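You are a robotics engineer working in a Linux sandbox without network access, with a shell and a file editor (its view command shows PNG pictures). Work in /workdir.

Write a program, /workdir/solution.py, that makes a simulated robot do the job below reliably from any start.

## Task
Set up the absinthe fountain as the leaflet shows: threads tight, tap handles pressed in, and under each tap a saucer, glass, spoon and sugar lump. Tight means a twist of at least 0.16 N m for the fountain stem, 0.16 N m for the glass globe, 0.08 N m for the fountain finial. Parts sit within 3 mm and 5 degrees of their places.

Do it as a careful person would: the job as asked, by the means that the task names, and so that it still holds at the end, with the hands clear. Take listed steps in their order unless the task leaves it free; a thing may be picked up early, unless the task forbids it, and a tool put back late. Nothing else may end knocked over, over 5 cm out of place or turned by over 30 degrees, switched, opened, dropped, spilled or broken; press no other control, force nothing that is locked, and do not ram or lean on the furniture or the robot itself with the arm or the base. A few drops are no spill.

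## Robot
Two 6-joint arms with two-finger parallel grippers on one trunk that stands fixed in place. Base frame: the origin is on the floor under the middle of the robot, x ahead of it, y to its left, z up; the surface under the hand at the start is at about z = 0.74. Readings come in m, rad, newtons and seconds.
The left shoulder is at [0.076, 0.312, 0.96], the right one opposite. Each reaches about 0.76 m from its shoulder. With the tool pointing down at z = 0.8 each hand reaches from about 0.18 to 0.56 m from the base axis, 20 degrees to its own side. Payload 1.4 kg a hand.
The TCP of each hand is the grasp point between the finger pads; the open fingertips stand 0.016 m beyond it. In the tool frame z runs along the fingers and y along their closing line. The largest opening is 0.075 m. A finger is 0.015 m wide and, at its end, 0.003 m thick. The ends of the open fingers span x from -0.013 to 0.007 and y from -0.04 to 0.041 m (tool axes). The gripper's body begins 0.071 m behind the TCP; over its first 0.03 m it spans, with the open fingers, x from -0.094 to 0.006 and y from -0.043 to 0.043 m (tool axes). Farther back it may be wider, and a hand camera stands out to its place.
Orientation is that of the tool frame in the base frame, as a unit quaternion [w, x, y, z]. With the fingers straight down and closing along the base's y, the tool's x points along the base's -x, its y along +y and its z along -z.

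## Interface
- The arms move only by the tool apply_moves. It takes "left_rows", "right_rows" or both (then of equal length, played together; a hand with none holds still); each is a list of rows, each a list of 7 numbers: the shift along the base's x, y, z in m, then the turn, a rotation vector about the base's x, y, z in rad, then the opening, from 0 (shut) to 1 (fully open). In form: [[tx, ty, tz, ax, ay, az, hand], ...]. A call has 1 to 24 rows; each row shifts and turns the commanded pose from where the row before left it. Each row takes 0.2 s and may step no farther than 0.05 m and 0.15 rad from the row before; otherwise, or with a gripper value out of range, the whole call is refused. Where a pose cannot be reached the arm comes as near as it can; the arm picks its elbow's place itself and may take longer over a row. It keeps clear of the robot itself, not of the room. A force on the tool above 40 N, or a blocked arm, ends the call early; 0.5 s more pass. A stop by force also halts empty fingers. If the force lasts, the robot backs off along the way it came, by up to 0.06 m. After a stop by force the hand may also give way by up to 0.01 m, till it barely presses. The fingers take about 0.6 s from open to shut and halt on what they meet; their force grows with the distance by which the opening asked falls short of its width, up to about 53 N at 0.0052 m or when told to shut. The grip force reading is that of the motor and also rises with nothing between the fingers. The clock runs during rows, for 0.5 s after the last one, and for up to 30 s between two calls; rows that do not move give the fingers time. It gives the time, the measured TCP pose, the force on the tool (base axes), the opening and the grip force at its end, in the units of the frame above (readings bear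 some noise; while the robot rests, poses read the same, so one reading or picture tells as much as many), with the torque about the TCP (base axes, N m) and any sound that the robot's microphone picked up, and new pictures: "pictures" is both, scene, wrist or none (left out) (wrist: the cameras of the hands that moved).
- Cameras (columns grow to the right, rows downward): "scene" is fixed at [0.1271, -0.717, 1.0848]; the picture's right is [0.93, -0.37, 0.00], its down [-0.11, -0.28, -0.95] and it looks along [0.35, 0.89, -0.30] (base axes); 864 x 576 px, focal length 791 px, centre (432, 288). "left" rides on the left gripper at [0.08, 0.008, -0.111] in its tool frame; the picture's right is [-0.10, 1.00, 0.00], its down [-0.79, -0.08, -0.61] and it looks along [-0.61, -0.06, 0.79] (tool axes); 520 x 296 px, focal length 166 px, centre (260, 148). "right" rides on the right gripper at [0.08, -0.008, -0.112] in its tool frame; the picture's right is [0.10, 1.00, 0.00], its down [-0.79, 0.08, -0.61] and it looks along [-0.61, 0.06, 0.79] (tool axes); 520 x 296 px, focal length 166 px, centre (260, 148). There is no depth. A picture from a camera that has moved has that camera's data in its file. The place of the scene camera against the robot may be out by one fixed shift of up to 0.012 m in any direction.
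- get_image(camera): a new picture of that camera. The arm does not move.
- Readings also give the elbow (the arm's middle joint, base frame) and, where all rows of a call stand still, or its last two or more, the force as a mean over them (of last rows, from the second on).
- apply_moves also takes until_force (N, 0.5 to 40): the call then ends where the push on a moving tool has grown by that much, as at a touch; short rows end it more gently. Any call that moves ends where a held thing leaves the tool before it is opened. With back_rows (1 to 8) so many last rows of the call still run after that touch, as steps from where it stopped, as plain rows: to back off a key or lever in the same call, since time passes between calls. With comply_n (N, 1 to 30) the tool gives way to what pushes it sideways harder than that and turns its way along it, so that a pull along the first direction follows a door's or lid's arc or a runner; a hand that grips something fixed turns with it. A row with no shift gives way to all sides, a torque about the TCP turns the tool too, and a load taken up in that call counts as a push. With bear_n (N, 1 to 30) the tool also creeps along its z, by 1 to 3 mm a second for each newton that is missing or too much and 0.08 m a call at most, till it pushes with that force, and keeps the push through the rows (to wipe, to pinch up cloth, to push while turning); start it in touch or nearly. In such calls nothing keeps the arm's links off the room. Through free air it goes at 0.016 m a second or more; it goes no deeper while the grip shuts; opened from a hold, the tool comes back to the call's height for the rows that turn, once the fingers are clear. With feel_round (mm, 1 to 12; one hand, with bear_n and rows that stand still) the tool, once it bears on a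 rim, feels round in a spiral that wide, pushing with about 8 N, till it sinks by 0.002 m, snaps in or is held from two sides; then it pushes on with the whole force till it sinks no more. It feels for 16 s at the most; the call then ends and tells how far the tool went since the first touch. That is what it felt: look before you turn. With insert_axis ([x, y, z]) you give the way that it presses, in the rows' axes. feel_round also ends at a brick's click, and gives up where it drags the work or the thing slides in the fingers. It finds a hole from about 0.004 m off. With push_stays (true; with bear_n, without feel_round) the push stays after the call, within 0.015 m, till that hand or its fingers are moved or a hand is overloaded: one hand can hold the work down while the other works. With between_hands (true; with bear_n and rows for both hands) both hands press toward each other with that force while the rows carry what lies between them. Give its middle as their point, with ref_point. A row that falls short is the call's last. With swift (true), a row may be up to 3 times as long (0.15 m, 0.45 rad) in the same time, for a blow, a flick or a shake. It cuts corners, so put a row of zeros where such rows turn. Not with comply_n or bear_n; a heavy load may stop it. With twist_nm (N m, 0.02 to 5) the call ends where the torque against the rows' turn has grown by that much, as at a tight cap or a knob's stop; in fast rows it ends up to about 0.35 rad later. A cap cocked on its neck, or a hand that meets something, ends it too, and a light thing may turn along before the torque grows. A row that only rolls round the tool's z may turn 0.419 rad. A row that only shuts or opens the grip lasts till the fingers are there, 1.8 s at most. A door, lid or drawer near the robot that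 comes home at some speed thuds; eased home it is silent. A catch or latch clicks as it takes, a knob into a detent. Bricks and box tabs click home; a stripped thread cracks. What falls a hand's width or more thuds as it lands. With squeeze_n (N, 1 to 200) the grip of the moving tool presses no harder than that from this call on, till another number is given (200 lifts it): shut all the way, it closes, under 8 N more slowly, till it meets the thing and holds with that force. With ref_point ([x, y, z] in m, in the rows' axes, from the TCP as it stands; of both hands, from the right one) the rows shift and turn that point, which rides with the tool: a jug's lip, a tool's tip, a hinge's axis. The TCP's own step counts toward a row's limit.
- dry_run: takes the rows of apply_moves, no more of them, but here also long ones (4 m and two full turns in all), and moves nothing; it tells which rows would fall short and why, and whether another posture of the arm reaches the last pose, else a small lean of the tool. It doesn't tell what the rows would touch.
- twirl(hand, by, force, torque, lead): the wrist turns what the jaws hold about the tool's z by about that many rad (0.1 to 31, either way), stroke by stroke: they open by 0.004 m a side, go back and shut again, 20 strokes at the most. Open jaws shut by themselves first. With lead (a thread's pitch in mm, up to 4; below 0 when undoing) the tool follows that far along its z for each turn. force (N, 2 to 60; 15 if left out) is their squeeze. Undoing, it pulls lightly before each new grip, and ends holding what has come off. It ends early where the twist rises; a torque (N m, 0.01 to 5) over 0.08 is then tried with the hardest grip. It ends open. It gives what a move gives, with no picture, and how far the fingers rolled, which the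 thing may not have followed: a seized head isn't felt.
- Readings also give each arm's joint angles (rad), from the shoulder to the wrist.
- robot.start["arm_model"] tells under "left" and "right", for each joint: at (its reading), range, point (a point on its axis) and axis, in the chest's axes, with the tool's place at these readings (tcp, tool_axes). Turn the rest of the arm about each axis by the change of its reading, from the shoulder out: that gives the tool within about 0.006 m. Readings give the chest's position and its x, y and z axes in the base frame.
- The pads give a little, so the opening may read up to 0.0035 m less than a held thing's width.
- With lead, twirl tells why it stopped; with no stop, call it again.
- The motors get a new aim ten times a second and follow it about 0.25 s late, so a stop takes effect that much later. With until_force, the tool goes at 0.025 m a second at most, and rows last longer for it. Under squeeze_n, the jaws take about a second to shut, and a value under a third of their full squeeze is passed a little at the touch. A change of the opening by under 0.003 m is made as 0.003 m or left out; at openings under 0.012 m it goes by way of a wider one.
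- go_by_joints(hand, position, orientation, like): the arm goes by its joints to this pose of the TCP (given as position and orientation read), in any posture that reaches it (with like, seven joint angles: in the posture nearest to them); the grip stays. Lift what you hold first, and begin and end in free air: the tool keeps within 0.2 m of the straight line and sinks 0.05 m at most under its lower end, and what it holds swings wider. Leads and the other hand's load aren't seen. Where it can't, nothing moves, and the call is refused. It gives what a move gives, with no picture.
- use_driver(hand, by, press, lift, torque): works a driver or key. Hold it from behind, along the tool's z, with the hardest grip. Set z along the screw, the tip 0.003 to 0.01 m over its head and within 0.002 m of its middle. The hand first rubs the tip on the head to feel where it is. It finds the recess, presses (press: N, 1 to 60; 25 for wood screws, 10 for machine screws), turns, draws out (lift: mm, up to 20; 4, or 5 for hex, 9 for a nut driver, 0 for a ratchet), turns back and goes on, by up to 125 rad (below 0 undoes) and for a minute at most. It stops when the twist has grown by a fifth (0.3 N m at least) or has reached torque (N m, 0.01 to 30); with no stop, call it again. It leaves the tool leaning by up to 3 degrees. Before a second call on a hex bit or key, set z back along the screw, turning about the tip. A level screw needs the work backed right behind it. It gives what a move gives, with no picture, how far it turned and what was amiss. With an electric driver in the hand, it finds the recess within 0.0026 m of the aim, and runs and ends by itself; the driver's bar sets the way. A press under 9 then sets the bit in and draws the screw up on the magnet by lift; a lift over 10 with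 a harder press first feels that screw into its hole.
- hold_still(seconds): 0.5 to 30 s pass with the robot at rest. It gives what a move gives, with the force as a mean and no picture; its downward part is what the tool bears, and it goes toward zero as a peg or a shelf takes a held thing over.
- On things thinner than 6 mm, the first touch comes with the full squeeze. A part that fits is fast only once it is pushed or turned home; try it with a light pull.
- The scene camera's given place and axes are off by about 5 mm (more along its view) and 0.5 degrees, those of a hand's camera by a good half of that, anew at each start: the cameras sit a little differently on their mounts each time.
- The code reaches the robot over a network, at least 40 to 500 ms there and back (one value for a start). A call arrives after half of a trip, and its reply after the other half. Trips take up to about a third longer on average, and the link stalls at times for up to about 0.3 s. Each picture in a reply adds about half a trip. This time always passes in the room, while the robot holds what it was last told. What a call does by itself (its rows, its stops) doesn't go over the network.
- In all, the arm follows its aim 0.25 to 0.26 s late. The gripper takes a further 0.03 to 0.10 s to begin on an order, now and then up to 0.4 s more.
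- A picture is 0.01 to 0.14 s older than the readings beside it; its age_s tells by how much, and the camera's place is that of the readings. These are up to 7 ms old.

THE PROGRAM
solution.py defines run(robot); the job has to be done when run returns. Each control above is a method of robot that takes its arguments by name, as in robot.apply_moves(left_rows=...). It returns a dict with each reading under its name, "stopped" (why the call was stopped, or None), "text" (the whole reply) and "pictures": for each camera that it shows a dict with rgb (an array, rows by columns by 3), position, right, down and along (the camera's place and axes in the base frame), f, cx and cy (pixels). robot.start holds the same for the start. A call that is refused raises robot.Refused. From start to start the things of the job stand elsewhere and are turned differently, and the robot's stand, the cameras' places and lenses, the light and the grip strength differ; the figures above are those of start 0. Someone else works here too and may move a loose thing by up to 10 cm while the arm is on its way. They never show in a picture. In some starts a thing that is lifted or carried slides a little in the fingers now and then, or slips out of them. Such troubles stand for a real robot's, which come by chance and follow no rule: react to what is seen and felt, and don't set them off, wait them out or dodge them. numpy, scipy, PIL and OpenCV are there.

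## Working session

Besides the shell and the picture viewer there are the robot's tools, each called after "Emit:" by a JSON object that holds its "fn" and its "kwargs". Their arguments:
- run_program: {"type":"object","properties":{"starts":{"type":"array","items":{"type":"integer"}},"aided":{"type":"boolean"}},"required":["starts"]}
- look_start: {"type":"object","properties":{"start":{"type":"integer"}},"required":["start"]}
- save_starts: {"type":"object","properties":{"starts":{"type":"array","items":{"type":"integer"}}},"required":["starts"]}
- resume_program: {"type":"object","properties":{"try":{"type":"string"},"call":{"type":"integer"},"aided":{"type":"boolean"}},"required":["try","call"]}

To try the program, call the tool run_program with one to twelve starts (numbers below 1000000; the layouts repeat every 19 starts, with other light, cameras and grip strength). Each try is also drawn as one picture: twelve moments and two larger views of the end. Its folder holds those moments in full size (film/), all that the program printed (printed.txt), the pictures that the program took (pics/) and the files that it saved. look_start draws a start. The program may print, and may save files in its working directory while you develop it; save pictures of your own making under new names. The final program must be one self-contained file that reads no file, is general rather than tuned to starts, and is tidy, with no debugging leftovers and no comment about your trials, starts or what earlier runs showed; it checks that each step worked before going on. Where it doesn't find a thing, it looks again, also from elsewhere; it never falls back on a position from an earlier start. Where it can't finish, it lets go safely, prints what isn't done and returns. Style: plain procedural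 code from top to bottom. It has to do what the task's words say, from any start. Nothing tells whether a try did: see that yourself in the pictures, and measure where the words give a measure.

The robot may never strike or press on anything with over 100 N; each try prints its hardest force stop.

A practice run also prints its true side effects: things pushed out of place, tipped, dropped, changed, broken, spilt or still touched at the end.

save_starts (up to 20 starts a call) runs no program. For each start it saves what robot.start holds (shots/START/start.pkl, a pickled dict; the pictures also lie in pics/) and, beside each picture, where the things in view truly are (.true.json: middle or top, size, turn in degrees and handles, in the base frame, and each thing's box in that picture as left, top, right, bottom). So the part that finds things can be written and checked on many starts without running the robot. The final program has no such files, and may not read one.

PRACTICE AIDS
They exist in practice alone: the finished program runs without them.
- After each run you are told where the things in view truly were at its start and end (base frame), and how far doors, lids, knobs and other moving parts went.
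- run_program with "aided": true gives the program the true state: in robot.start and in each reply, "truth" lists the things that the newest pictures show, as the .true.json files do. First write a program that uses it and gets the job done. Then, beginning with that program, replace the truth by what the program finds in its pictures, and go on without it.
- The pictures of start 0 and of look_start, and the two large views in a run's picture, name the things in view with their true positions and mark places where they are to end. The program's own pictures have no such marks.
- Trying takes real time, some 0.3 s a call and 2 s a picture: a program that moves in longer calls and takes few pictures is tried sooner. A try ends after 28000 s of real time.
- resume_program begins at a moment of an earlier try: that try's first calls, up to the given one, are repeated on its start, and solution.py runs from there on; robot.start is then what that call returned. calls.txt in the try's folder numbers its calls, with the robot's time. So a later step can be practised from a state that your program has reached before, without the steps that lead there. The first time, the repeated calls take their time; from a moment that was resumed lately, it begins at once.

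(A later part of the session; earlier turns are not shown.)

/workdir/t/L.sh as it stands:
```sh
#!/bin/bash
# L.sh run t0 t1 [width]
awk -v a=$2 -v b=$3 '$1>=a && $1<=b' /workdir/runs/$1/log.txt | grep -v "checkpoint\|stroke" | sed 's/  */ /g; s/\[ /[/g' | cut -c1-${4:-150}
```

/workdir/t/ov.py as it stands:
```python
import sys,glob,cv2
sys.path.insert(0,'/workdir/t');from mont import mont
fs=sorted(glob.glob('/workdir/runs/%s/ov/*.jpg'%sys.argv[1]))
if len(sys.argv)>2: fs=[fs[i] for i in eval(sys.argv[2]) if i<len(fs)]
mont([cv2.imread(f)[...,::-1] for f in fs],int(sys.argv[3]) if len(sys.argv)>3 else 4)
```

```bash
cd /workdir; bash t/L.sh 050_start85 1300 1900 200 | head -150
```

```text
 1307 [107] place bar d[-0.9 -0.4 0.6] r[0. -0. 0.7] sup [67 55 55] [122 131 140]
 1307 [108] inspect handle 1 d[0.1 0.4 0. ] r[-0.4 0.7 2.3] sup [42 43 33 23 44] [61 63 89 85 84]
 1307 [110] inspect bar d[0.3 0.1 0.1] r[-0. -0. -0.] sup [46 58 65 52 55] [172 44 127 131 149]
 1307 off [0.2 0.4 -0.2] 2.5 deg
 1307 ===== handle 2 left c4.1 at [0. 2. 23.1] w22/44 p50/51 to [347.9 613.2 751.6] stop
 1322 [112] place handle 2 d[1.9 -1.1 0.3] r[0.3 -0. 1.9] sup [43] [85]
 1324 [113] place handle 2 d[0.1 0.1 0.2] r[0.8 0.3 -0.5] sup [42 43] [87 96]
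 1327 [114] place handle 2 d[0.2 -0.1 -0.6] r[0.7 0.3 -0.3] sup [41 41 43] [84 101 90]
 1332 shut, expected 21.6 F[-0.8 1.2 0.4] M[0.03, 0.02, 0.01] gap 23.2 grip 30
 1335 [115] hold handle 2 d[0.1 0.4 0.5] r[-0. 1.1 -0. ] sup [45] [90]
 1351 [116] hold handle 2 d[0.1 -0.1 0.2] r[0.1 0.8 0.1] sup [45] [91]
 1358 [117] place handle 2 d[0.8 -0.6 -0.1] r[-0.1 0.2 -1.6] sup [43] [97]
 1358 ===== handle 2 left c10.6 at [0. 2. 26.2] w22/29 p77/-0 to [421.5 365.5 980.3] final
 1370 [118] place handle 2 d[-0.6 0.2 0.1] r[0.1 0.2 1. ] sup [43] [71]
 1372 [119] place handle 2 d[0.9 -0.4 -0.1] r[0. 0.1 0.9] sup [47 44] [68 110]
 1380 [120] place handle 2 d[0.1 0.2 -0.1] r[-0. 0.1 1.5] sup [45 44 10] [64 111 133]
 1380 TROUBLE the handle 2 is not where it was
 1410 [121] found 0.35 handle 2 d[-2.1 -1.7 1.3] r[-0.4 3.5 -11.3] sup [23 25 29 25] [133 95 110 101]
 1410 ===== handle 2 left c5.8 at [0. -2. 24.5] w22/29 p61/19 to [421.5 365.5 980.3] final
 1420 [122] place handle 2 d[-0.6 -0.3 0. ] r[0. 0.1 -1.1] sup [31] [56]
 1422 [123] place handle 2 d[0.3 0.2 -0. ] r[0.1 0.2 1.6] sup [30 31] [56 91]
 1426 [124] place handle 2 d[-0.3 0.5 -0. ] r[0.1 0.3 1.8] sup [32 31 24] [54 83 118]
 1430 shut, expected 21.6 F[0.3 1.1 -0.1] M[0.01, 0.03, 0.01] gap 14.4 grip 27
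 1433 TROUBLE the handle 2 was not between the fingers
 1458 [125] found 0.33 handle 2 d[-2.6 -0.1 1.6] r[1.2 3.8 3.2] sup [24 32 20 22] [111 124 98 115]
 1458 ===== handle 2 left c7.5 at [0. -2. 24.5] w22/29 p61/19 to [421.5 365.5 980.3] final
 1467 [126] place handle 2 d[0. -0.1 0. ] r[0. 0.1 -1.1] sup [32] [56]
 1470 [127] place handle 2 d[0.3 -0.1 -0.1] r[0.1 0.2 0.3] sup [31 28] [56 87]
 1475 [128] place handle 2 d[0.2 0.4 -0.2] r[0.1 0.4 3.2] sup [29 31 26] [53 90 117]
 1479 shut, expected 21.6 F[-0.2 -0.3 0.7] M[-0.02, 0.0, -0.01] gap 14.8 grip 26
 1481 [129] hold handle 2 d[-0.6 -0.3 -0.5] r[0. -0. -0.1] sup [39] [72]
 1499 [130] hold handle 2 d[0. -0.3 0.4] r[0. -0.5 -0.1] sup [21 28] [17 68]
 1499 [131] align handle 2 d[-0.2 -0.1 0.4] r[0. -0.5 -0. ] sup [17 28] [18 67]
 1499 [133] align bar d[0.2 0.4 -0.3] r[-0. 0. 0.1] sup [47 62] [135 182]
 1510 [135] hold handle 2 d[-0.8 -0. 1.5] r[-0.1 -1.4 0. ] sup [21 40 28] [23 52 61]
 1510 [136] align handle 2 d[-0.3 -0.1 0.5] r[-0.1 -0.3 0. ] sup [23 39 29] [23 50 59]
 1510 [138] align bar d[0.6 0.1 -0.1] r[-0.1 -0. -0.3] sup [50 39 61] [132 154 181]
 1524 dab [0. 0. 0.] [-0.5 -0.5 0. ] h 1.6 mouth 9.7 F[0.4 -0.5 -0.4] M[0.0, -0.03, 0.01] gap 14.8 grip 26
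 1530 press 16.1 [-1.9 -0.3 0.9] F[-1.4 0. 1.2] M[0.01, 0.03, 0.01] gap 14.8 grip 26
 1535 press 19.6 [-2.7 -0.9 -0.2] F[0.8 0.2 0. ] M[0.0, -0.01, -0.04] gap 14.8 grip 26
 1540 press 20.7 [-1.7 -0.6 0.8] F[-0.7 -0.3 0.7] M[0.03, -0.05, 0.03] gap 14.8 grip 26
 1545 [140] inspect handle 2 d[-1.9 2.8 1.6] r[-0.8 -0.5 -3.4] sup [20 31] [61 49]
 1545 [142] inspect bar d[1. 0.1 0.7] r[0. 0. 1.7] sup [52 31] [158 153]
 1545 off [-0.8 2.6 0.8] 5.2 deg
 1569 [144] place bar d[-1.5 0.4 0.5] r[-0. -0. -0.3] sup [69 42 52] [116 97 130]
 1569 [145] inspect handle 2 d[-0.8 1.1 0.5] r[-1.4 -0.6 -6.5] sup [15 21 0 18 15] [58 49 0 103 45]
 1569 [147] inspect bar d[0.3 0.8 0.2] r[-0. -0. 0.2] sup [52 35 70 42 48] [162 144 110 91 133]
 1569 off [-1.4 0.3 0.3] 7.8 deg
 1569 [149] inspect handle 2 d[1. -1.3 0.9] r[-0.3 -0.8 -2. ] sup [40 36 0 40 20] [53 52 0 116 48]
 1569 [151] inspect bar d[0.6 0.4 0.1] r[0. 0. 0.3] sup [54 38 70 43 48] [157 158 114 98 121]
 1569 off [0.2 0. 0.8] 87.7 deg
 1569 TROUBLE the handle 2 sits off its place
 1569 TROUBLE the handle 2 cannot be gripped
 1569 [153] inspect handle 2 d[0. 0. 0.] r[0. 0. 0.] sup [] []
 1569 [153] inspect bar d[0. 0. 0.] r[0. 0. 0.] sup [] []
 1569 off [0. -0. 0.] 7.5 deg
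 1606 [153] place bar d[0.2 -0.8 -0. ] r[-0. -0. 0.7] sup [49 39 45] [153 77 166]
 1606 [154] inspect handle 2 d[-3.1 -4.2 1.8] r[0.4 -1.5 0.8] sup [30 27 18] [77 58 74]
 1606 [156] inspect bar d[0.2 0.1 0. ] r[-0. -0. 0.] sup [51 38 45] [146 75 161]
 1606 off [-3.7 -4.4 1.9] 7.4 deg
 1606 [158] inspect handle 2 d[0.2 0. 0.8] r[-0.4 -0.7 2.8] sup [36 45 41] [82 43 56]
 1606 [160] inspect bar d[-0.1 0.1 -0.2] r[-0. -0. 0.] sup [50 36 47] [149 80 164]
 1606 off [0.1 0.1 1.1] 85.0 deg
 1606 [162] inspect handle 2 d[0. 0. 0.] r[0. 0. 0.] sup [] []
 1606 [162] inspect bar d[0. 0. 0.] r[0. 0. 0.] sup [] []
 1606 off [0.1 0.1 1.1] 85.0 deg
 1635 [162] place bar d[0.2 -0.8 0.2] r[-0. -0. 0.6] sup [67 45 48] [153 110 84]
 1635 [163] inspect handle 2 d[0.3 0.4 0.1] r[-0.2 -0.4 3.2] sup [48 22 36] [38 48 132]
 1635 [165] inspect bar d[-0. 0.2 0.2] r[-0.1 -0. -0. ] sup [68 50 43] [155 105 90]
 1635 off [0.3 0.3 1.2] 88.2 deg
 1635 [167] inspect handle 2 d[0. 0.4 0.2] r[0.8 0. 4.8] sup [44 21 34] [40 50 131]
 1635 [169] inspect bar d[-0.1 -0. 0.1] r[-0.1 -0. -0. ] sup [68 48 45] [150 108 94]
 1635 off [0.2 0.2 1.3] 85.9 deg
 1635 TROUBLE the handle 2 sits off its place
 1635 TROUBLE the handle 2 cannot be gripped
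 1635 [171] inspect handle 2 d[0. 0. 0.] r[0. 0. 0.] sup [] []
 1635 [171] inspect bar d[0. 0. 0.] r[0. 0. 0.] sup [] []
 1635 off [0. -0. 0.] 7.2 deg
 1672 [171] place bar d[0.6 1.6 -0. ] r[0. 0. 0.7] sup [56 52 37] [167 113 98]
 1672 [172] inspect handle 2 d[0.8 0.2 1.2] r[0.5 -0. 3.6] sup [36 24 36] [42 95 143]
 1672 [174] inspect bar d[0. -0. -0.] r[0. -0. -0.] sup [56 54 37] [163 116 95]
 1672 off [0.8 0.1 1.2] 7.1 deg
 1672 [176] inspect handle 2 d[2.2 1. 1.4] r[0.2 0.7 3.4] sup [49 44 42] [27 85 137]
 1672 [178] inspect bar d[-0.1 -0. -0.1] r[0.1 0. 0. ] sup [59 52 36] [161 120 93]
 1672 off [-1.5 1.1 1.4] 85.6 deg
 1672 [180] inspect handle 2 d[0. 0. 0.] r[0. 0. 0.] sup [] []
 1672 [180] inspect bar d[0. 0. 0.] r[0. 0. 0.] sup [] []
 1672 off [-1.5 1.1 1.4] 85.6 deg
 1699 [180] place bar d[-1.1 -0.3 0. ] r[0. 0. -0.7] sup [60 62 48] [176 119 49]
 1699 [181] inspect handle 2 d[0.5 1.2 1. ] r[0.2 -0.2 0.6] sup [0 0 35] [0 0 128]
 1699 [183] inspect bar d[0.1 -0. -0.1] r[0. 0. 0.1] sup [60 63 48] [168 113 54]
 1699 off [-0.9 2.3 2.5] 86.1 deg
 1699 [185] inspect handle 2 d[-0.7 0.5 0.8] r[-0.3 -1. -2. ] sup [0 0 38] [0 0 128]
 1699 [187] inspect bar d[0.1 -0. -0.1] r[0. 0. 0.1] sup [62 62 47] [171 115 52]
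 1699 off [-0.4 1.7 2.2] 71.8 deg
 1699 TROUBLE the handle 2 sits off its place
 1699 TROUBLE the handle 2 cannot be gripped
 1699 [189] inspect handle 2 d[0. 0. 0.] r[0. 0. 0.] sup [] []
 1699 [189] inspect bar d[0. 0. 0.] r[0. 0. 0.] sup [] []
 1699 off [0. -0. -0.] 7.2 deg
 1746 [189] place bar d[0.3 -0.1 0.3] r[-0. -0. 0.6] sup [68 44 52] [139 154 114]
 1746 [190] inspect handle 2 d[0.2 0.9 1.2] r[0.6 -0.2 -8.6] sup [20 36 23] [131 137 36]
 1746 [192] inspect bar d[0. 0. -0.] r[-0.1 -0. -0.1] sup [65 42 50] [147 160 114]
 1746 off [-0.1 0.6 1.3] 8.5 deg
 1746 [194] inspect handle 2 d[-1.3 -1.2 1.1] r[0.1 0.8 -2.2] sup [39 35 18] [128 134 44]
 1746 [196] inspect bar d[0.3 0.1 -0. ] r[-0.1 0. -0. ] sup [65 44 53] [138 159 104]
 1746 off [0.6 0.6 1.2] 87.9 deg
 1746 [198] inspect handle 2 d[0. 0. 0.] r[0. 0. 0.] sup [] []
 1746 [198] inspect bar d[0. 0. 0.] r[0. 0. 0.] sup [] []
 1746 off [-0.1 0.6 1.3] 8.5 deg
 1775 [198] place bar d[0.2 -0.5 -0.7] r[0. 0. -0.7] sup [64 44 43] [163 110 108]
 1775 [199] inspect handle 2 d[-0. 0.2 -0.3] r[0.8 -0.5 -2.3] sup [0 26 24] [0 87 126]
 1775 [201] inspect bar d[0.1 -0.1 -0.2] r[-0. 0. 0.] sup [65 44 43] [163 113 113]
 1775 off [-0.3 0.7 1.3] 11.0 deg
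 1775 [203] inspect handle 2 d[0.1 -0.2 -0.3] r[-0.3 -0.9 1.5] sup [0 34 38] [0 100 128]
 1775 [205] inspect bar d[0. 0. -0.3] r[-0. 0. 0.] sup [63 44 43] [159 111 108]
 1775 off [-0.2 0.4 1.3] 83.0 deg
 1775 TROUBLE the handle 2 sits off its place
 1775 TROUBLE the handle 2 cannot be gripped
 1775 [207] inspect handle 2 d[0. 0. 0.] r[0. 0. 0.] sup [] []
 1775 [207] inspect bar d[0. 0. 0.] r[0. 0. 0.] sup [] []
 1775 off [0. -0. 0.] 6.9 deg
 1814 [207] place bar d[-0.5 -0.1 0. ] r[0.1 0. -0.7] sup [64 43 37] [185 110 124]
 1814 [208] inspect handle 2 d[0.1 0.3 1.1] r[0.2 0.3 -3. ] sup [0 23 30] [0 135 26]
 1814 [210] inspect bar d[0.1 0. 0.1] r[0. -0. 0.] sup [65 45 39] [180 106 129]
 1814 off [0.2 0.2 1. ] 7.0 deg
 1814 [212] inspect handle 2 d[-0.2 0. 1. ] r[-0.3 0.4 2.9] sup [0 38 34] [0 129 36]
 1814 [214] inspect bar d[0. 0.1 0. ] r[0. 0. -0.] sup [65 44 37] [177 109 124]
 1814 off [-0.1 0.1 1. ] 77.3 deg
 1814 [216] inspect handle 2 d[0. 0. 0.] r[0. 0. 0.] sup [] []
 1814 [216] inspect bar d[0. 0. 0.] r[0. 0. 0.] sup [] []
 1814 off [-0.1 0.1 1. ] 77.3 deg
 1843 [216] place bar d[-0.3 0.2 0.1] r[-0.2 -0. 0.7] sup [74 30 36] [136 67 124]
 1843 [217] inspect handle 2 d[-0.6 1.1 1.2] r[0.2 0.3 4.6] sup [45 40 24] [17 83 47]
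 1843 [219] inspect bar d[0.2 -0.2 0.1] r[-0. 0. 0.1] sup [75 30 35] [145 65 126]
 1843 off [-0.7 1.3 2.1] 81.8 deg
 1843 TROUBLE the handle 2 sits off its place
 1861 end cpu 254
```

```bash
cd /workdir; cat src/look.py
```

```text
LEAST_SUPPORT = {"glass": 0.22, "globe": 0.18, "guard": 0.22, "saucer": 0.22, "spoon": 0.26, "handle": 0.17}
SEAT_SUPPORT = {**LEAST_SUPPORT, "spoon": 0.29, "sugar": 0.3, "washer": 0.33}


def look(hand):
    send(hand, [aimed(hand)])
    return snap(hand)


def viewpoint(hand, point, rise, shun=(), skip=(), near=0.12, facing=(), count=6000):
    """Joint angles at which a hand's camera has a clear, near view of a point, or None.

    It looks down by about the angle of rise and across the shunned directions, and keeps off the other arm at the joint angles it faces.
    """
    bearing = np.arctan2(point[1] - 0.3 * SIDE[hand], point[0] - 0.06)
    R = aim(bearing + rng.uniform(-1.5, 1.5, count), rng.uniform(-0.4, 1.9, count), rng.normal(size=count) * 0.6)
    ray = unit(np.c_[rng.uniform(-0.9, 0.9, count), rng.uniform(-0.6, -0.17, count), np.ones(count)]) * near * 4 ** rng.uniform(size=(count, 1))
    T = pose(R, point - (R @ carry(S.mount[hand], ray)[..., None])[..., 0])
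    q, reach = solve(hand, T)
    eyes = carry(T, S.mount[hand][:3, 3])
    ways = unit(eyes - point)
    cost = np.log(norm(ray, axis=1)) + np.abs(np.arcsin(ways[:, 2]) - rise) + 0.6 * norm(ray[:, :2] / ray[:, 2:] + (0, 0.33), axis=1) + 0.3 * posture_cost(q, reach)
    cost += sum(1.2 * np.maximum(ways @ unit(way), 0) ** 2 for way in shun)
    others = [arm_balls(other(hand), angles, gap(other(hand))) for angles in [joints(other(hand)), *facing]]
    skip = (*skip, *[thing.name for thing in S.held.values() if thing])
    order = np.nonzero(reach > 0.02)[0]
    for some in np.array_split(order[np.argsort(cost[order])], len(order) // 160 + 1):
        if len(some):
            line = point + (eyes[some, None] - point) * np.linspace(0.12, 0.9, 20)[:, None]
            sight = np.minimum(room_for(line, 0.0, skip), room_between(line, 0.0, others[0]))
            cost[some] += ramp(sight, 0.018, 0.004)
            some = some[sight > 0.004]
        if len(some):
            balls = arm_balls(hand, q[some], gap(hand))
            some = some[(clearance(hand, q[some]) > 0.025) & (np.min([room_between(balls, RADII, arm) for arm in others], 0) > 0.04)]
        if len(some):
            return q[some[cost[some].argmin()]]
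    return None


def resting(thing, shift=0.003):
    """The guess that a thing rests where it was last seen."""
    tilt, turn = (0.004, 0.03) if thing.parent or thing.kind == "plinth" else (0.01 if thing.pose[:3, 2] @ up() > 0.99 else 0.03, 0.1)
    return guess(thing.shape, thing.pose, doubt(thing.pose, shift, 0.0012, tilt, turn, up()), [thing.name])


def holding(thing, start=None):
    """The guess that a thing is still in the hand, though it may have turned about the closing line and slid down between the pads."""
    start = thing.in_hand if start is None else start
    A, down = np.kron(np.eye(2), start[:3, :3].T), np.r_[0, 0, 0, up() @ tool(thing.hand)[:3, :3] * (1, 0, 1)]
    A[3:, :3] = np.cross(thing.grip.contact, start[:3, :3]).T
    spread = np.diag(np.square([0.015, 0.03, 0.015, 0.0012, 0.0008, 0.0012])) + 0.002 ** 2 * np.outer(down, down)
    return guess(thing.shape, start, A @ spread @ A.T, [thing.name], thing.hand)


def borne_out(thing, result):
    """Whether the newest pictures that show enough of a fitted thing agree with it."""
    shown = result.counts >= 15
    newest = shown & (result.times > result.times[shown].max(initial=0) - 2)
    return not shown.any() or min(result.support, 1.4 * result.each[newest].max()) > LEAST_SUPPORT.get(thing.kind, 0.22)


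def difference(form, a, b):
    """How far apart (m) and how turned (rad) two places of a shape are, leaving out what its symmetry hides."""
    off = inv(a) @ b
    spin, span = np.arctan2(off[1, 0] - off[0, 1], off[0, 0] + off[1, 1]), 2 * np.pi / max(form.folds, 1)
    tilt = np.arccos(np.clip(off[2, 2], -1, 1))
    return norm(carry(off, form.centre) - form.centre), np.hypot(tilt, ((spin + span / 2) % span - span / 2) * (form.folds > 0))


def shift_thing(thing, place):
    """Sets a thing's place, and takes along what is mounted on it."""
    for child in [t for t in S.things.values() if t.parent is thing]:
        shift_thing(child, place @ inv(thing.pose) @ child.pose)
    thing.pose = place


def check_place(thing, views, shift=0.003):
    """Fits a resting thing anew; a finial on its lid is found by the lid."""
    thing = thing.parent if thing.kind == "finial" and thing.parent else thing
    result = fit([resting(thing, shift)], views, (shift + 0.001, shift, 0.002, 0.001, 0.0005, 0.0003))
    note("place", thing, result, views)  # dev
    if borne_out(thing, result):
        shift_thing(thing, result.place)
    elif not (thing.parent and GLASS in thing.shape.paints):
        lose(family(thing)[-1], "is not where it was")


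def check_neighbours(thing, views):
    """Makes sure that the larger loose parts round a thing are still where they were."""
    for each in list(S.things.values()):
        loose = each.kind in HOLDS and not (each in family(thing) or each.parent or each.hand or each.absent)
        if loose and each.shape.size > 0.03 and (thing.name, each.name) not in S.doubted and norm(horizontal(middle(each) - middle(thing))) < 0.25:
            result = fit([resting(each)], views, (0.004, 0.002, 0.001, 0.0005))
            if result.counts.max() >= 30 and result.each[result.counts >= 30].max() < (0.22 if each.kind == "glass" else 0.17):
                note("neighbour", each, result, views)  # dev
                S.doubted.add((thing.name, each.name))
                lose(each, "has been moved")


def hold_scan(thing, views):
    """Likely ways for a thing to sit in the fingers after it has turned and slid, each with how far-fetched it is."""
    contact, down = carry(thing.in_hand, thing.grip.contact), -unit(up() @ tool(thing.hand)[:3, :3] * (1, 0, 1))
    turns = np.linspace(-1, 1, 2 * int(np.clip(thing.shape.size / 0.0025, 12, 24)) + 1) * (0.75 if thing.kind == "sugar" else 1.3)
    axes = [EY] + [0.6 * thing.in_hand[:3, 2]] * (thing.kind == "bar")
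    side = np.linspace(-1, 1, 41) * min(0.04, thing.shape.size)
    slides = np.stack(np.meshgrid(side, 0, side, indexing="ij"), -1)[:, 0]
    starts = [turn_about(contact, turn * axis) @ thing.in_hand for axis in axes for turn in turns]
    sums = np.array([sum(edge_scores(view, thing.shape, view.tools[thing.hand] @ start, slides @ view.tools[thing.hand][:3, :3].T, 70)
                         for view in views) for start in starts])
    odd = np.interp(norm(slides, axis=-1), (0, 0.015, 0.06), (0, 0.005, 0.15))
    odd = odd + 1.5 * norm(slides - np.maximum(slides @ down, 0)[..., None] * down, axis=-1)
    odd = odd + 0.03 * np.abs(np.tile(turns, len(axes)))[:, None, None]
    scores = sums[:, 0] / (sums[:, 1] + 3000) - 0.6 * odd
    peaks = np.argwhere(scores == ndimage.maximum_filter(scores, 5))
    return [(shifted(starts[k], slides[i, j]), odd[k, i, j]) for k, i, j in peaks[np.argsort(-scores[tuple(peaks.T)])[:6]]]


def misfit(thing, in_hand):
    """How badly a way for a thing to sit in the fingers agrees with their opening: the pads have to touch it, and give only a little."""
    pads = np.concatenate([PAD + side * gap(thing.hand) / 2 * EY for side in (-1, 1)])
    bite = -pieces_distance(thing.shape.pieces, carry(inv(in_hand), pads)).reshape(2, -1).min(1).mean() + 0.0007 * (thing.kind == "handle")
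    return min(130 * max(-0.0001 - bite, bite - 0.002, 0), 0.3)


def check_hold(thing, views):
    """Finds how a thing sits in the hand."""
    grip, contact = thing.grip, carry(thing.in_hand, thing.grip.contact)
    result = fit([holding(thing)], views, (0.005, 0.003, 0.002, 0.001, 0.0005, 0.0003), 0.002)
    note("hold", thing, result, views)  # dev
    loosened, plain = abs(gap(thing.hand) - grip.width) > 0.0006, len(views) > 1 or thing.shape.size > 0.04
    if loosened or result.support < (0.6 if plain else 0.33):
        tries = [(fit([holding(thing, start)], views, (0.003, 0.002, 0.001, 0.0005, 0.0003), 0.002), odd) for start, odd in hold_scan(thing, views)]
        merit, best = max(((t.support * min(1, t.counts.sum() / 40) - odd - misfit(thing, t.place), t) for t, odd in tries), key=lambda pair: pair[0])
        needed = (1.05 if loosened else 1.12 if plain else 1.25) * max(result.support, 0.33 * (result.counts.sum() < 25)) + 0.01
        if merit > needed - misfit(thing, result.place):
            note("hold again", thing, best, views)  # dev
            result = best
    thing.in_hand, grip.contact, grip.width = result.place, carry(inv(result.place), contact), gap(thing.hand)
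    grip.opening = min(max(grip.opening, grip.width + 0.007), MAX_GAP)


def glance(point, count, height=None, skip=()):
    """New pictures of a point from several sides; the hands keep clear of whatever may stand round it up to a height."""
    views, ways = [], []
    hands = sorted(HANDS, key=lambda hand: (bool(S.held[hand]), abs(point[1] - 0.3 * SIDE[hand])))
    for rise in np.resize([0.8, 1.2, 0.6] if height else [0.4, 0.8], count):
        add_thing("unknown", KEEP_OFF, pose(S.table[:3, :3], point + (height or 0) * up())).absent = not height
        goals = ((hand, viewpoint(hand, point, rise, ways, ["unknown", *skip], 0.18 if height else 0.14)) for hand in hands)
        hand, goal = next(((hand, goal) for hand, goal in goals if goal is not None), (None, None))
        del S.things["unknown"]
        path = hand and plan_route(hand, goal, 0.028)
        if path is not None:
            go(hand, path)
            views.append(look(hand))
            ways.append(views[-1].pose[:3, 3] - point)
    return views


def seat_scan(thing, views, reach):
    """The place at which a thing shows best if it has been turned on its seat, and shifted within a reach."""
    side, span = np.arange(-reach, reach + 0.001, 0.002), 2 * np.pi / thing.shape.folds if thing.shape.folds else 0.0
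    shifts = np.stack(np.meshgrid(side, side), -1).reshape(-1, 2) @ S.table[:3, :2].T
    places = thing.pose @ pose(axis_turn(2, np.linspace(-span / 2, span / 2, int(span * thing.shape.size / 0.003) + 1)))
    sums = np.array([sum((edge_scores(view, thing.shape, place, shifts, 100) for view in views), np.zeros((2, len(shifts)))) for place in places])
    S.fields.clear()
    turn, shift = np.unravel_index((sums[:, 0] / (sums[:, 1] + 3000)).argmax(), (len(places), len(shifts)))
    return shifted(places[turn], shifts[shift])


def find_bar(bar):
    """Finds how the tap bar is turned on the stem, and gives the pictures that show it."""
    views = glance(middle(bar), 3, skip=[t.name for t in S.things.values() if family(t)[-1] is family(bar)[-1]])
    shift_thing(bar, seat_scan(bar, views, 0.0))
    check_place(bar, views, 0.002)
    return views


def relocate(thing):
    """Looks for a lost thing round its last place, and then farther and farther off."""
    spot, views, thing.sought = carry(inv(S.table), middle(thing))[:2], [], False
    members = [t.name for t in S.things.values() if family(t)[-1] is thing]
    for hand in HANDS:
        if not S.held[hand]:
            park(hand)
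    for reach in (0.12, 0.25, 1.3)[min(thing.misses // 2, 2):]:
        low, high = np.clip([spot - reach, spot + reach], -TABLE_HALF - 0.02, TABLE_HALF + 0.02)
        xs, ys = (np.linspace(a, b, 2 * int(np.ceil((b - a) / 0.26)) + 1)[1::2] for a, b in zip(low, high))
        for y, x in product(ys, xs):
            views += glance(carry(S.table, np.array([x, y, 0.02])), 4 if reach < 0.2 else 2, min(2 * thing.shape.size, 0.15) - 0.02, members)
        for thorough in (False, True):
            result = search(thing.kind, views, low, high, members, thorough)
            S.fields.clear()
            result and note("found %.2f" % result.score, thing, result, best_views(views, carry(result.start, thing.shape.centre), 8))  # dev
            if result and result.score > 1.3 * LEAST_SUPPORT.get(thing.kind, 0.22):
                shift_thing(thing, min(like_places(thing.shape, result.place), key=lambda place: norm(place - thing.pose)))
                thing.lost, thing.absent, thing.misses = False, False, thing.misses + 1
                if "bar" in members[1:]:
                    find_bar(S.things["bar"])
                return
    thing.lost, thing.absent = False, True
```

```bash
cd /workdir; python3 t/ov.py 050_start85 "[117,118,119,120,121,124,128,129]" 4; ls runs/050_start85/film | head -20
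```

```text
00_0s.png
01_49s.png
02_103s.png
03_174s.png
04_286s.png
05_441s.png
06_680s.png
07_885s.png
08_1089s.png
09_1275s.png
10_1589s.png
11_1861s.png
```

View /workdir/t/a.png

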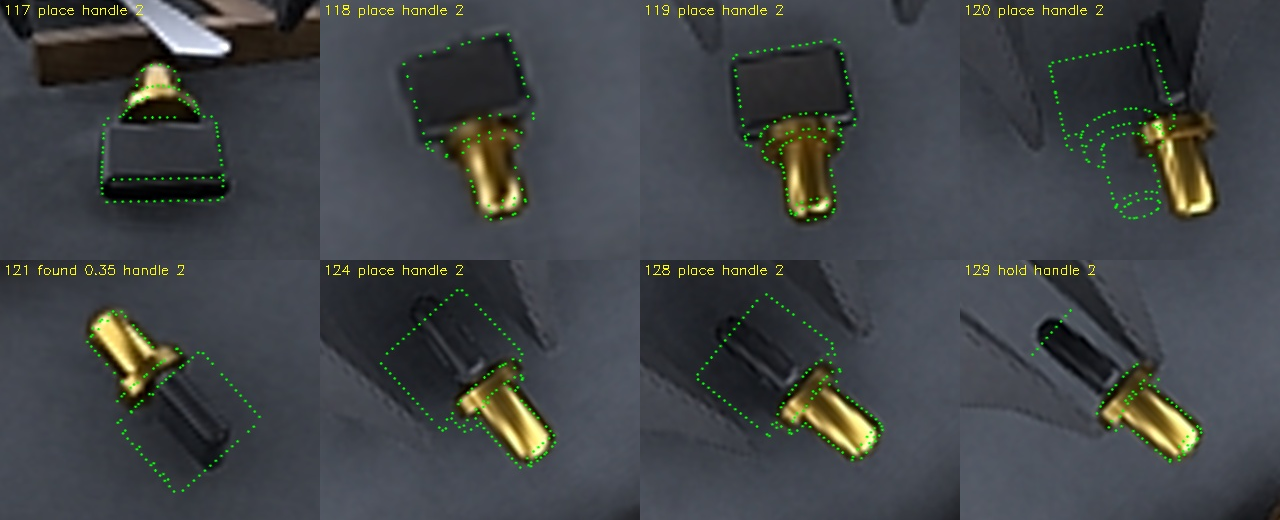

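```bash
cd /workdir; cat src/find.py; grep -n -i "handle" src/parts.py src/seats.py src/grip.py src/solid.py
```

```text
PAINTED = {GOLD: GOLD, WOOD: WOOD, RED: RED, BLUE: BLUE, BLACK: BLACK, WHITE: WHITE, STEEL: WHITE}


def on_table(x, y, yaw, rest):
    return S.table @ pose(axis_turn(2, yaw), np.stack(np.broadcast_arrays(x, y, 0), -1)) @ rest


def up():
    return S.table[:3, 2]


def horizontal(vector):
    return vector - (vector @ up()) * up()


def middle(thing):
    return carry(world_pose(thing), thing.shape.centre)


def height_over_table(thing):
    """How high the lowest of a thing is over the table, leaving out what hangs over its edge."""
    points = carry(inv(S.table) @ thing.pose, thing.shape.links[:, 0])
    return points[(np.abs(points[:, :2]) < TABLE_HALF - 0.005).all(1), 2].min(initial=points[:, 2].max())


def height_doubt(form, place):
    """How unsure the height of a resting thing is; much more so if what it would rest on lies beyond the table's edge."""
    points = carry(inv(S.table) @ place, form.links[:, 0])
    return 0.006 if (np.abs(points[points[:, 2] < 0.002, :2]) > TABLE_HALF - 0.003).any() else 0.0013


def grid_over(low, high, step):
    return [np.arange(a, b + step / 2, step) for a, b in zip(low, high)]


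def level_warp(view, image, xs, ys, height):
    """What a picture shows at the cells of a level grid over the table, and how far ahead these lie."""
    M = (inv(view.pose) @ S.table)[:3] @ np.array([[xs[1] - xs[0], 0, xs[0]], [0, ys[1] - ys[0], ys[0]], [0, 0, height], [0, 0, 1]])
    H = np.array([[view.f, 0, view.centre[0]], [0, view.f, view.centre[1]], [0, 0, 1]]) @ M
    depth = np.float32(M[2, 0] * np.arange(len(xs)) + M[2, 2]) + np.float32(M[2, 1] * np.arange(len(ys)))[:, None]
    return cv2.warpPerspective(image, H, (len(xs), len(ys)), flags=cv2.INTER_LINEAR | cv2.WARP_INVERSE_MAP), depth


def cover(mask, view, piece, place):
    pixels, depth = project(view, carry(place @ piece.place, piece.skin[::len(piece.skin) // 500 + 1, :3]))
    if (depth > 0.02).sum() > 3:
        outline = cv2.convexHull(np.int32(pixels[depth > 0.02].round()))
        cv2.polylines(cv2.fillConvexPoly(mask, outline, 1), [outline], True, 1, 3)
    return mask


def open_view(view, paint=None, skip=()):
    """The pixels that show neither an arm nor a known thing of that paint."""
    mask = view.mask.copy()
    pixels, depth = project(view, view.arm[:, :3])
    for (u, v), d, r in zip(pixels[depth > 0.05], depth[depth > 0.05], view.arm[depth > 0.05, 3]):
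        cv2.circle(mask, (int(u), int(v)), int(r / d * view.f), 1, -1)
    for thing in S.things.values():
        for piece in thing.shape.pieces:
            if thing.name not in skip and not thing.lost and paint is not None and PAINTED.get(piece.material) == paint:
                cover(mask, view, piece, place_in(view, thing))
    return np.float32(mask == 0)


def paint_layers(views, paint, xs, ys, heights, skip):
    """For each height, how well the pictures agree that the cells of a grid have that paint."""
    sums = np.zeros((len(heights), len(ys), len(xs), 2), np.float32)
    leaflet = S.things.get("leaflet")
    board = inv(leaflet.pose @ leaflet.shape.pieces[0].place) @ S.table if leaflet else np.eye(4)
    behind = [board[0, 0] * xs + board[0, 1] * ys[:, None] + board[0, 2] * height + board[0, 3] > 0 for height in heights]
    for view in views:
        free = open_view(view, paint, skip)
        screen = cover(np.zeros_like(free), view, leaflet.shape.pieces[0], leaflet.pose) if leaflet else 0 * free
        image = np.dstack([np.float32(likeness(view, np.float32(view.rgb), paint)) * free, free, screen])
        for total, height, far in zip(sums, heights, behind):
            seen, depth = level_warp(view, image, xs, ys, height)
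            total += seen[..., :2] * ((depth > 0.04) * (1 - far * seen[..., 2]) / (depth * depth + 0.02))[..., None]
    return sums[..., 0] / (sums[..., 1] + 4)


def yaws_of(form, rest, step):
    upright = rest[2, 2] > 0.999
    if upright and form.folds == 0:
        return np.zeros(1)
    span = 2 * np.pi / (form.folds if upright else 1)
    return np.linspace(0, span, int(np.clip(span * form.size / step, 6, 72)), endpoint=False)


def best_cells(scores, yaws, xs, ys, rest, apart, count):
    """The places at the highest peaks of scores that are given for each yaw and cell."""
    top = scores.max(0)
    rows, columns = np.nonzero(top == ndimage.maximum_filter(top, 2 * int(apart / (xs[1] - xs[0])) + 1))
    found = []
    for k in np.argsort(-top[rows, columns])[:count]:
        i, j = rows[k], columns[k]
        found.append((float(top[i, j]), on_table(xs[j], ys[i], yaws[scores[:, i, j].argmax()], rest)))
    return found


def paint_scan(form, rest, views, low, high, skip=()):
    """Likely places of a shape on the table, going by its colours."""
    cell = np.clip(form.size / 22, 0.003, 0.007)
    xs, ys = grid_over(low - form.size / 2, high + form.size / 2, cell)
    side = np.arange(-int(form.size / cell) - 4, int(form.size / cell) + 5) * cell
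    flat = np.stack(np.meshgrid(side, side), -1).reshape(-1, 2)
    yaws = yaws_of(form, rest, 2.2 * cell)
    scores = np.zeros((len(yaws), len(ys), len(xs)), np.float32)
    heights = carry(rest, form.skin)[:, 2]
    shown = form.normals @ rest[2, :3] > -0.3
    paints = {PAINTED[m] for m in set(form.paints) if m in PAINTED and (form.paints == m).mean() > 0.03}
    for paint in paints:
        pieces = [p for p in form.pieces if PAINTED.get(p.material) == paint]
        own = shown & np.isin(form.paints, [p.material for p in pieces])
        levels = np.unique(np.round(np.percentile(heights[own], (15, 40, 65, 90)) / 0.003)) * 0.003
        away = np.array([pieces_distance(pieces, carry(inv(rest), np.c_[flat, np.full(len(flat), z)])) for z in levels])
        inside, around = away < 0.53 * cell, (away > 1.3 * cell) & (away < 3.7 * cell)
        masks = np.float32(inside / inside.sum() - 0.8 * around / around.sum()).reshape(len(levels), len(side), -1)
        for layer, mask in zip(paint_layers(views, paint, xs, ys, levels, skip), masks):
            for score, yaw in zip(scores, yaws):
                turn = cv2.getRotationMatrix2D((len(side) // 2,) * 2, -np.degrees(yaw), 1)
                score += cv2.filter2D(layer, -1, cv2.warpAffine(mask, turn, mask.shape)) / len(paints)
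    scores[:, :, (xs < low[0]) | (xs > high[0])] = -1
    scores[:, (ys < low[1]) | (ys > high[1])] = -1
    return best_cells(scores, yaws, xs, ys, rest, min(form.size / 2, 0.02), 5)


def edge_field(view):
    """For eight directions, how much more of an edge each pixel is near than its surroundings are; last, if it is in view."""
    if id(view) not in S.fields:
        image = cv2.GaussianBlur(np.float32(view.rgb), (0, 0), 0.6)
        gx, gy = cv2.Sobel(image, -1, 1, 0) / 8, cv2.Sobel(image, -1, 0, 1) / 8
        xx, yy, xy, light = (cv2.transform(x, THIRDS[None]) for x in (gx * gx, gy * gy, gx * gy, image))
        free, fields = open_view(view), []
        strength = free * (xx + yy) / (xx + yy + (0.5 * view.grain + 0.03 * (light + 20)) ** 2)
        for angle in np.float32(np.arange(8) * np.pi / 4):
            along = np.square(np.square(0.5 + ((xx - yy) * np.cos(angle) + 2 * xy * np.sin(angle)) / (2 * (xx + yy) + 1e-6)))
            near = cv2.GaussianBlur(cv2.dilate(strength * along, np.ones((3, 3))), (0, 0), 1.05)
            fields.append(near - 0.8 * cv2.blur(near, (19, 19)))
        S.fields[id(view)] = view, np.int8(100 * free * np.array(fields + [free]))
    return S.fields[id(view)][1]


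def edge_scores(view, form, place, shifts, most=40):
    """How well a picture shows a shape's edges when it is shifted from a place, and how much of them it could show."""
    edges = edges_in(view, form, place, most=most)
    if len(edges.points) <= 8:
        return np.zeros((2,) + shifts.shape[:-1])
    pixels = project(view, edges.points + shifts[..., None, :])[0]
    u, v = np.moveaxis(np.clip(np.rint(pixels), 0, 2 * view.centre).astype(int), -1, 0)
    turn = np.rint(np.arctan2(edges.across[:, 1], edges.across[:, 0]) * 8 / np.pi).astype(int) % 8
    return np.array([edge_field(view)[turn, v, u].sum(-1), edge_field(view)[8, v, u].sum(-1)])


def edge_scan(form, rest, views, low, high, skip=()):
    """Likely places of a shape on the table, going by its edges."""
    step = np.clip(form.size / 10, 0.002, 0.004)
    xs, ys = grid_over(low, high, step)
    yaws = yaws_of(form, rest, 2.5 * step)
    scores, weights = np.zeros((2, len(yaws), len(ys), len(xs)), np.float32)
    tiles = [(rows, columns) for rows in np.array_split(np.arange(len(ys)), int(np.ptp(ys) / 0.075) + 1)
             for columns in np.array_split(np.arange(len(xs)), int(np.ptp(xs) / 0.075) + 1)]
    centres = [carry(on_table(xs[c].mean(), ys[r].mean(), 0, rest), form.centre) for r, c in tiles]
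    chosen = [best_views(views, centre, 7) for centre in centres]
    for view in views:
        own = [tile for tile, some in zip(tiles, chosen) if any(v is view for v in some)]
        for (rows, columns), k in product(own, range(len(yaws))):
            x, y = xs[columns], ys[rows]
            shifts = np.stack(np.meshgrid(x - x.mean(), y - y.mean()), -1) @ S.table[:3, :2].T
            score, weight = edge_scores(view, form, on_table(x.mean(), y.mean(), yaws[k], rest), shifts)
            scores[k][np.ix_(rows, columns)] += score
            weights[k][np.ix_(rows, columns)] += weight
    return best_cells(scores / (weights + 4000), yaws, xs, ys, rest, min(form.size / 2, 0.02), 5)


def best_views(views, point, count):
    """Near pictures that show a point from different sides."""
    shown = [v for v in views if in_picture(v, *project(v, point), 12) and not behind_hand(v, point)[0]]
    ways = np.array([v.pose[:3, 3] - point for v in shown]).reshape(-1, 3)
    cost, chosen = np.log(norm(ways, axis=1)), []
    if "leaflet" in S.things and shown:
        cost += 2 * blocked(opaque(SHAPES["leaflet"], S.things["leaflet"].pose, -0.005), point + ways, point)
    for _ in range(min(count, len(shown))):
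        k = cost.argmin()
        chosen.append(shown[k])
        cost += 0.4 * np.exp((unit(ways) @ unit(ways[k]) - 1) / 0.05)
        cost[k] = np.inf
    return chosen


def paint_agreement(form, place, views, skip=(), hand=None):
    """The share of a shape's visible skin that has the right colour in the pictures."""
    shares, weights = [0.5], [1e-3]
    for view in views:
        seen = place if hand is None else view.tools[hand] @ place
        points, eye = carry(seen, form.skin), view.pose[:3, 3]
        facing = (unit(eye - points) * (form.normals @ seen[:3, :3].T)).sum(1)
        kept = np.nonzero((facing > 0.4) & in_picture(view, *project(view, points)) & np.isin(form.paints, (GOLD, WOOD, RED, WHITE)))[0]
        kept = kept[::len(kept) // 120 + 1]
        screens = opaque(form, seen) + screens_before(view, carry(seen, form.centre), form.size, skip)
        kept = kept[~blocked(screens, points[kept], eye) & ~behind_arm(view, points[kept])]
        for material in set(form.paints[kept]):
            own = kept[form.paints[kept] == material]
            shares.append(likeness(view, lookup(view.rgb, project(view, points[own])[0][None])[0].astype(np.float32), material).mean())
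            weights.append(len(own))
    return np.average(shares, weights=weights)


def intrusion(form, place, skip):
    """How deep a shape at a place would lie in the known things."""
    points = carry(place, form.skin[::3])
    if any(t.shape is form and t.name not in skip and not t.lost and norm(middle(t) - carry(place, form.centre)) < 0.7 * form.size for t in S.things.values()):
        return form.size
    return max(-room_for(points, 0.0, skip), 0)


def confirm(form, start, views, skip=(), shift=0.008):
    """Fits a shape that rests on the table to the pictures, and scores how well it explains them."""
    views = best_views(views, carry(start, form.centre), 8)
    ranges = [r for r in (0.008, 0.006, 0.004, 0.003, 0.002) if r <= shift] + [0.001, 0.0005]
    tilt = 0.01 if start[:3, 2] @ up() > 0.99 else 0.03
    result = fit([guess(form, start, doubt(start, shift, height_doubt(form, start), tilt, 0.3, up()), skip)], views, ranges)
    result.paint = paint_agreement(form, result.place, views, skip)
    result.score = result.support * (1 if GLASS in form.paints else 0.5 + result.paint) * ramp(intrusion(form, result.place, skip), 0.012, 0.005)
    return result


def find_table(views):
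    """Finds the table's outline in a picture from above that is put together from the views."""
    xs, ys = grid_over((0.05, -0.7), (0.98, 1.15), 0.004)
    layers = []
    for view in views:
        seen, depth = level_warp(view, np.dstack([np.log(view.rgb * view.balance + 10), open_view(view)]), xs, ys, 0)
        layers.append(np.where((seen[..., 3:] > 0.99) & (np.abs(depth[..., None] - 0.3) < 0.25), seen[..., :3], 9).astype(np.float16))
    layers = np.sort(layers, 0)
    top = np.float32(np.take_along_axis(layers, (layers < 9).sum(0, keepdims=True) // 2, 0)[0])
    change = top - np.median(top[(np.abs(ys + 0.1) < 0.2)][:, np.abs(xs - 0.5) < 0.2], (0, 1))
    like = np.float32(np.exp(-change.var(2) / 0.04 ** 2 - change.mean(2) ** 2 / 0.5 ** 2))
    beyond = (np.abs(np.stack(np.meshgrid(*grid_over(-TABLE_HALF - 0.12, TABLE_HALF + 0.12, 0.004)), -1)) - TABLE_HALF).max(-1)
    mask = np.float32(-np.sign(beyond) * (np.abs(beyond) < 0.018))
    yaws = rad(np.arange(-10, 10.1, 0.5))
    turns = [cv2.getRotationMatrix2D((mask.shape[1] / 2, mask.shape[0] / 2), -np.degrees(yaw), 1) for yaw in yaws]
    scores = np.array([cv2.filter2D(like, -1, cv2.warpAffine(mask, turn, mask.shape[::-1]), borderType=cv2.BORDER_CONSTANT) for turn in turns])
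    start = best_cells(scores, yaws, xs, ys, np.eye(4), 0.05, 1)[0][1]
    S.table = fit([guess(TABLE, start, doubt(start, 0.01, 0.01, 0.02, 0.02))], views, (0.01, 0.008, 0.006, 0.004, 0.003, 0.002, 0.001, 0.001)).place


def search(kind, views, low, high, skip=(), thorough=False):
    """The best fit of a kind of thing within a part of the table, or None."""
    form = SHAPES[kind]
    scan = edge_scan if thorough or kind in ("glass", "guard", "sugar", "globe") else paint_scan
    sought, rests = BALL if kind == "globe" else form, form.rests[:None if thorough else form.usual]
    proposals = sorted((p for rest in (BALL.rests if sought is BALL else rests) for p in scan(sought, rest, views, low, high, skip)), key=lambda p: -p[0])
    starts = [start for value, start in proposals if value > 0.5 * proposals[0][0] and intrusion(sought, start, skip) < 0.02][:4 + 3 * thorough]
    results = sorted((confirm(sought, start, views, skip) for start in starts), key=lambda r: -r.score)
    if results and any(rest[2, 2] < 0.9 for rest in rests):
        spots = [carry(inv(S.table) @ r.place, sought.centre)[:2] for r in results[:1 + (sought is BALL)]]
        results = [] if sought is BALL else results
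        for spot, rest in product(spots, rests):
            near = edge_scan(form, rest, views, spot - form.size / 4, spot + form.size / 4, skip)
            results += [confirm(form, start, views, skip, 0.004) for value, start in near[:2] if value > 0.7 * near[0][0]]
    return max(results, key=lambda r: r.score, default=None)


def square_leaflet(start, points, views):
    """The best fit of the leaflet near a place: the points of its print give the plane of its face, and its edges the rest."""
    form, offsets = SHAPES["leaflet"], np.arange(-0.1, 0.1, 0.002)
    places, counts = [start @ pose(axis_turn(2, yaw)) for yaw in rad(np.arange(-15, 15.1, 0.5))], []
    for place in places:
        x, y, z = carry(inv(place), points).T
        counts.append(np.histogram((x - z * np.tan(rad(30)))[(np.abs(y) < 0.22) & (np.abs(z - 0.145) < 0.12)], offsets)[0])
    turn, offset = np.unravel_index(ndimage.gaussian_filter(np.float32(counts), 1).argmax(), np.shape(counts))
    starts = [places[turn] @ pose(p=(offsets[offset] + 0.001, y, 0)) for y in np.arange(-0.05, 0.051, 0.01)]
    results = [fit([guess(form, place, doubt(place, 0.008, 0.0013, 0.004, 0.01, up()), ["leaflet"])], best_views(views, carry(place, form.centre), 12),
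                   (0.008, 0.006, 0.004, 0.002, 0.001)) for place in starts]
    return max(results, key=lambda result: result.support - 15 * abs(carry(inv(result.start), result.place[:3, 3])[0]))


def level_table(views):
    """Sets the table's plane by the heights at which the things on it are seen."""
    rows = []
    for thing in [t for t in S.things.values() if t.kind in ("plinth", "saucer", "lid", "dish", "holder", "rack", "washer stand", "bar stand", "guard")]:
        result = fit([guess(thing.shape, thing.pose, doubt(thing.pose, 0.004, 0.005, 0.01, 0.03, up()), [thing.name])],
                     best_views(views, middle(thing), 12), (0.003, 0.002, 0.001, 0.0005))
        thing.pose = result.place
        x, y, z = carry(inv(S.table), result.place[:3, 3])
        rows.append(np.array([1, x, y, z]) / np.sqrt(result.spread[5, 5] + 0.0005 ** 2))
    rows = np.r_[rows, np.diag([100, 200, 200, 0])]
    lift, along_x, along_y = np.linalg.lstsq(rows[:, :3], rows[:, 3])[0]
    S.table = S.table @ pose(rot([along_y, -along_x, 0]), (0, 0, lift))
src/parts.py:63:    "handle": part(lathe([(0, 0), (3.7, 0), (4.5, 1), (4.5, 13.7), (7.9, 13.7), (7.9, 17), (0, 17)], GOLD),
src/seats.py:19:    "handle": fitting(13.7, 4, push=23, turn=0.052, leeway=1.2),
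src/grip.py:12:    "handle": [((0, y, 20), (0, y, 28), EX, 21.6, 0.0) for y in (-2, 2)] + [((0, 0, 26), (0, 0, 29), EY, 5.4, 0.0), ((0, 0, 2), (0, 0, 8), EX, 9, 2.0)],
src/grip.py:194:    steady = 1 if thing.kind == "handle" and lean < 0.5 else 2 if thing.hand or thing.pose[2, 2] < 0.9 else form.usual
```

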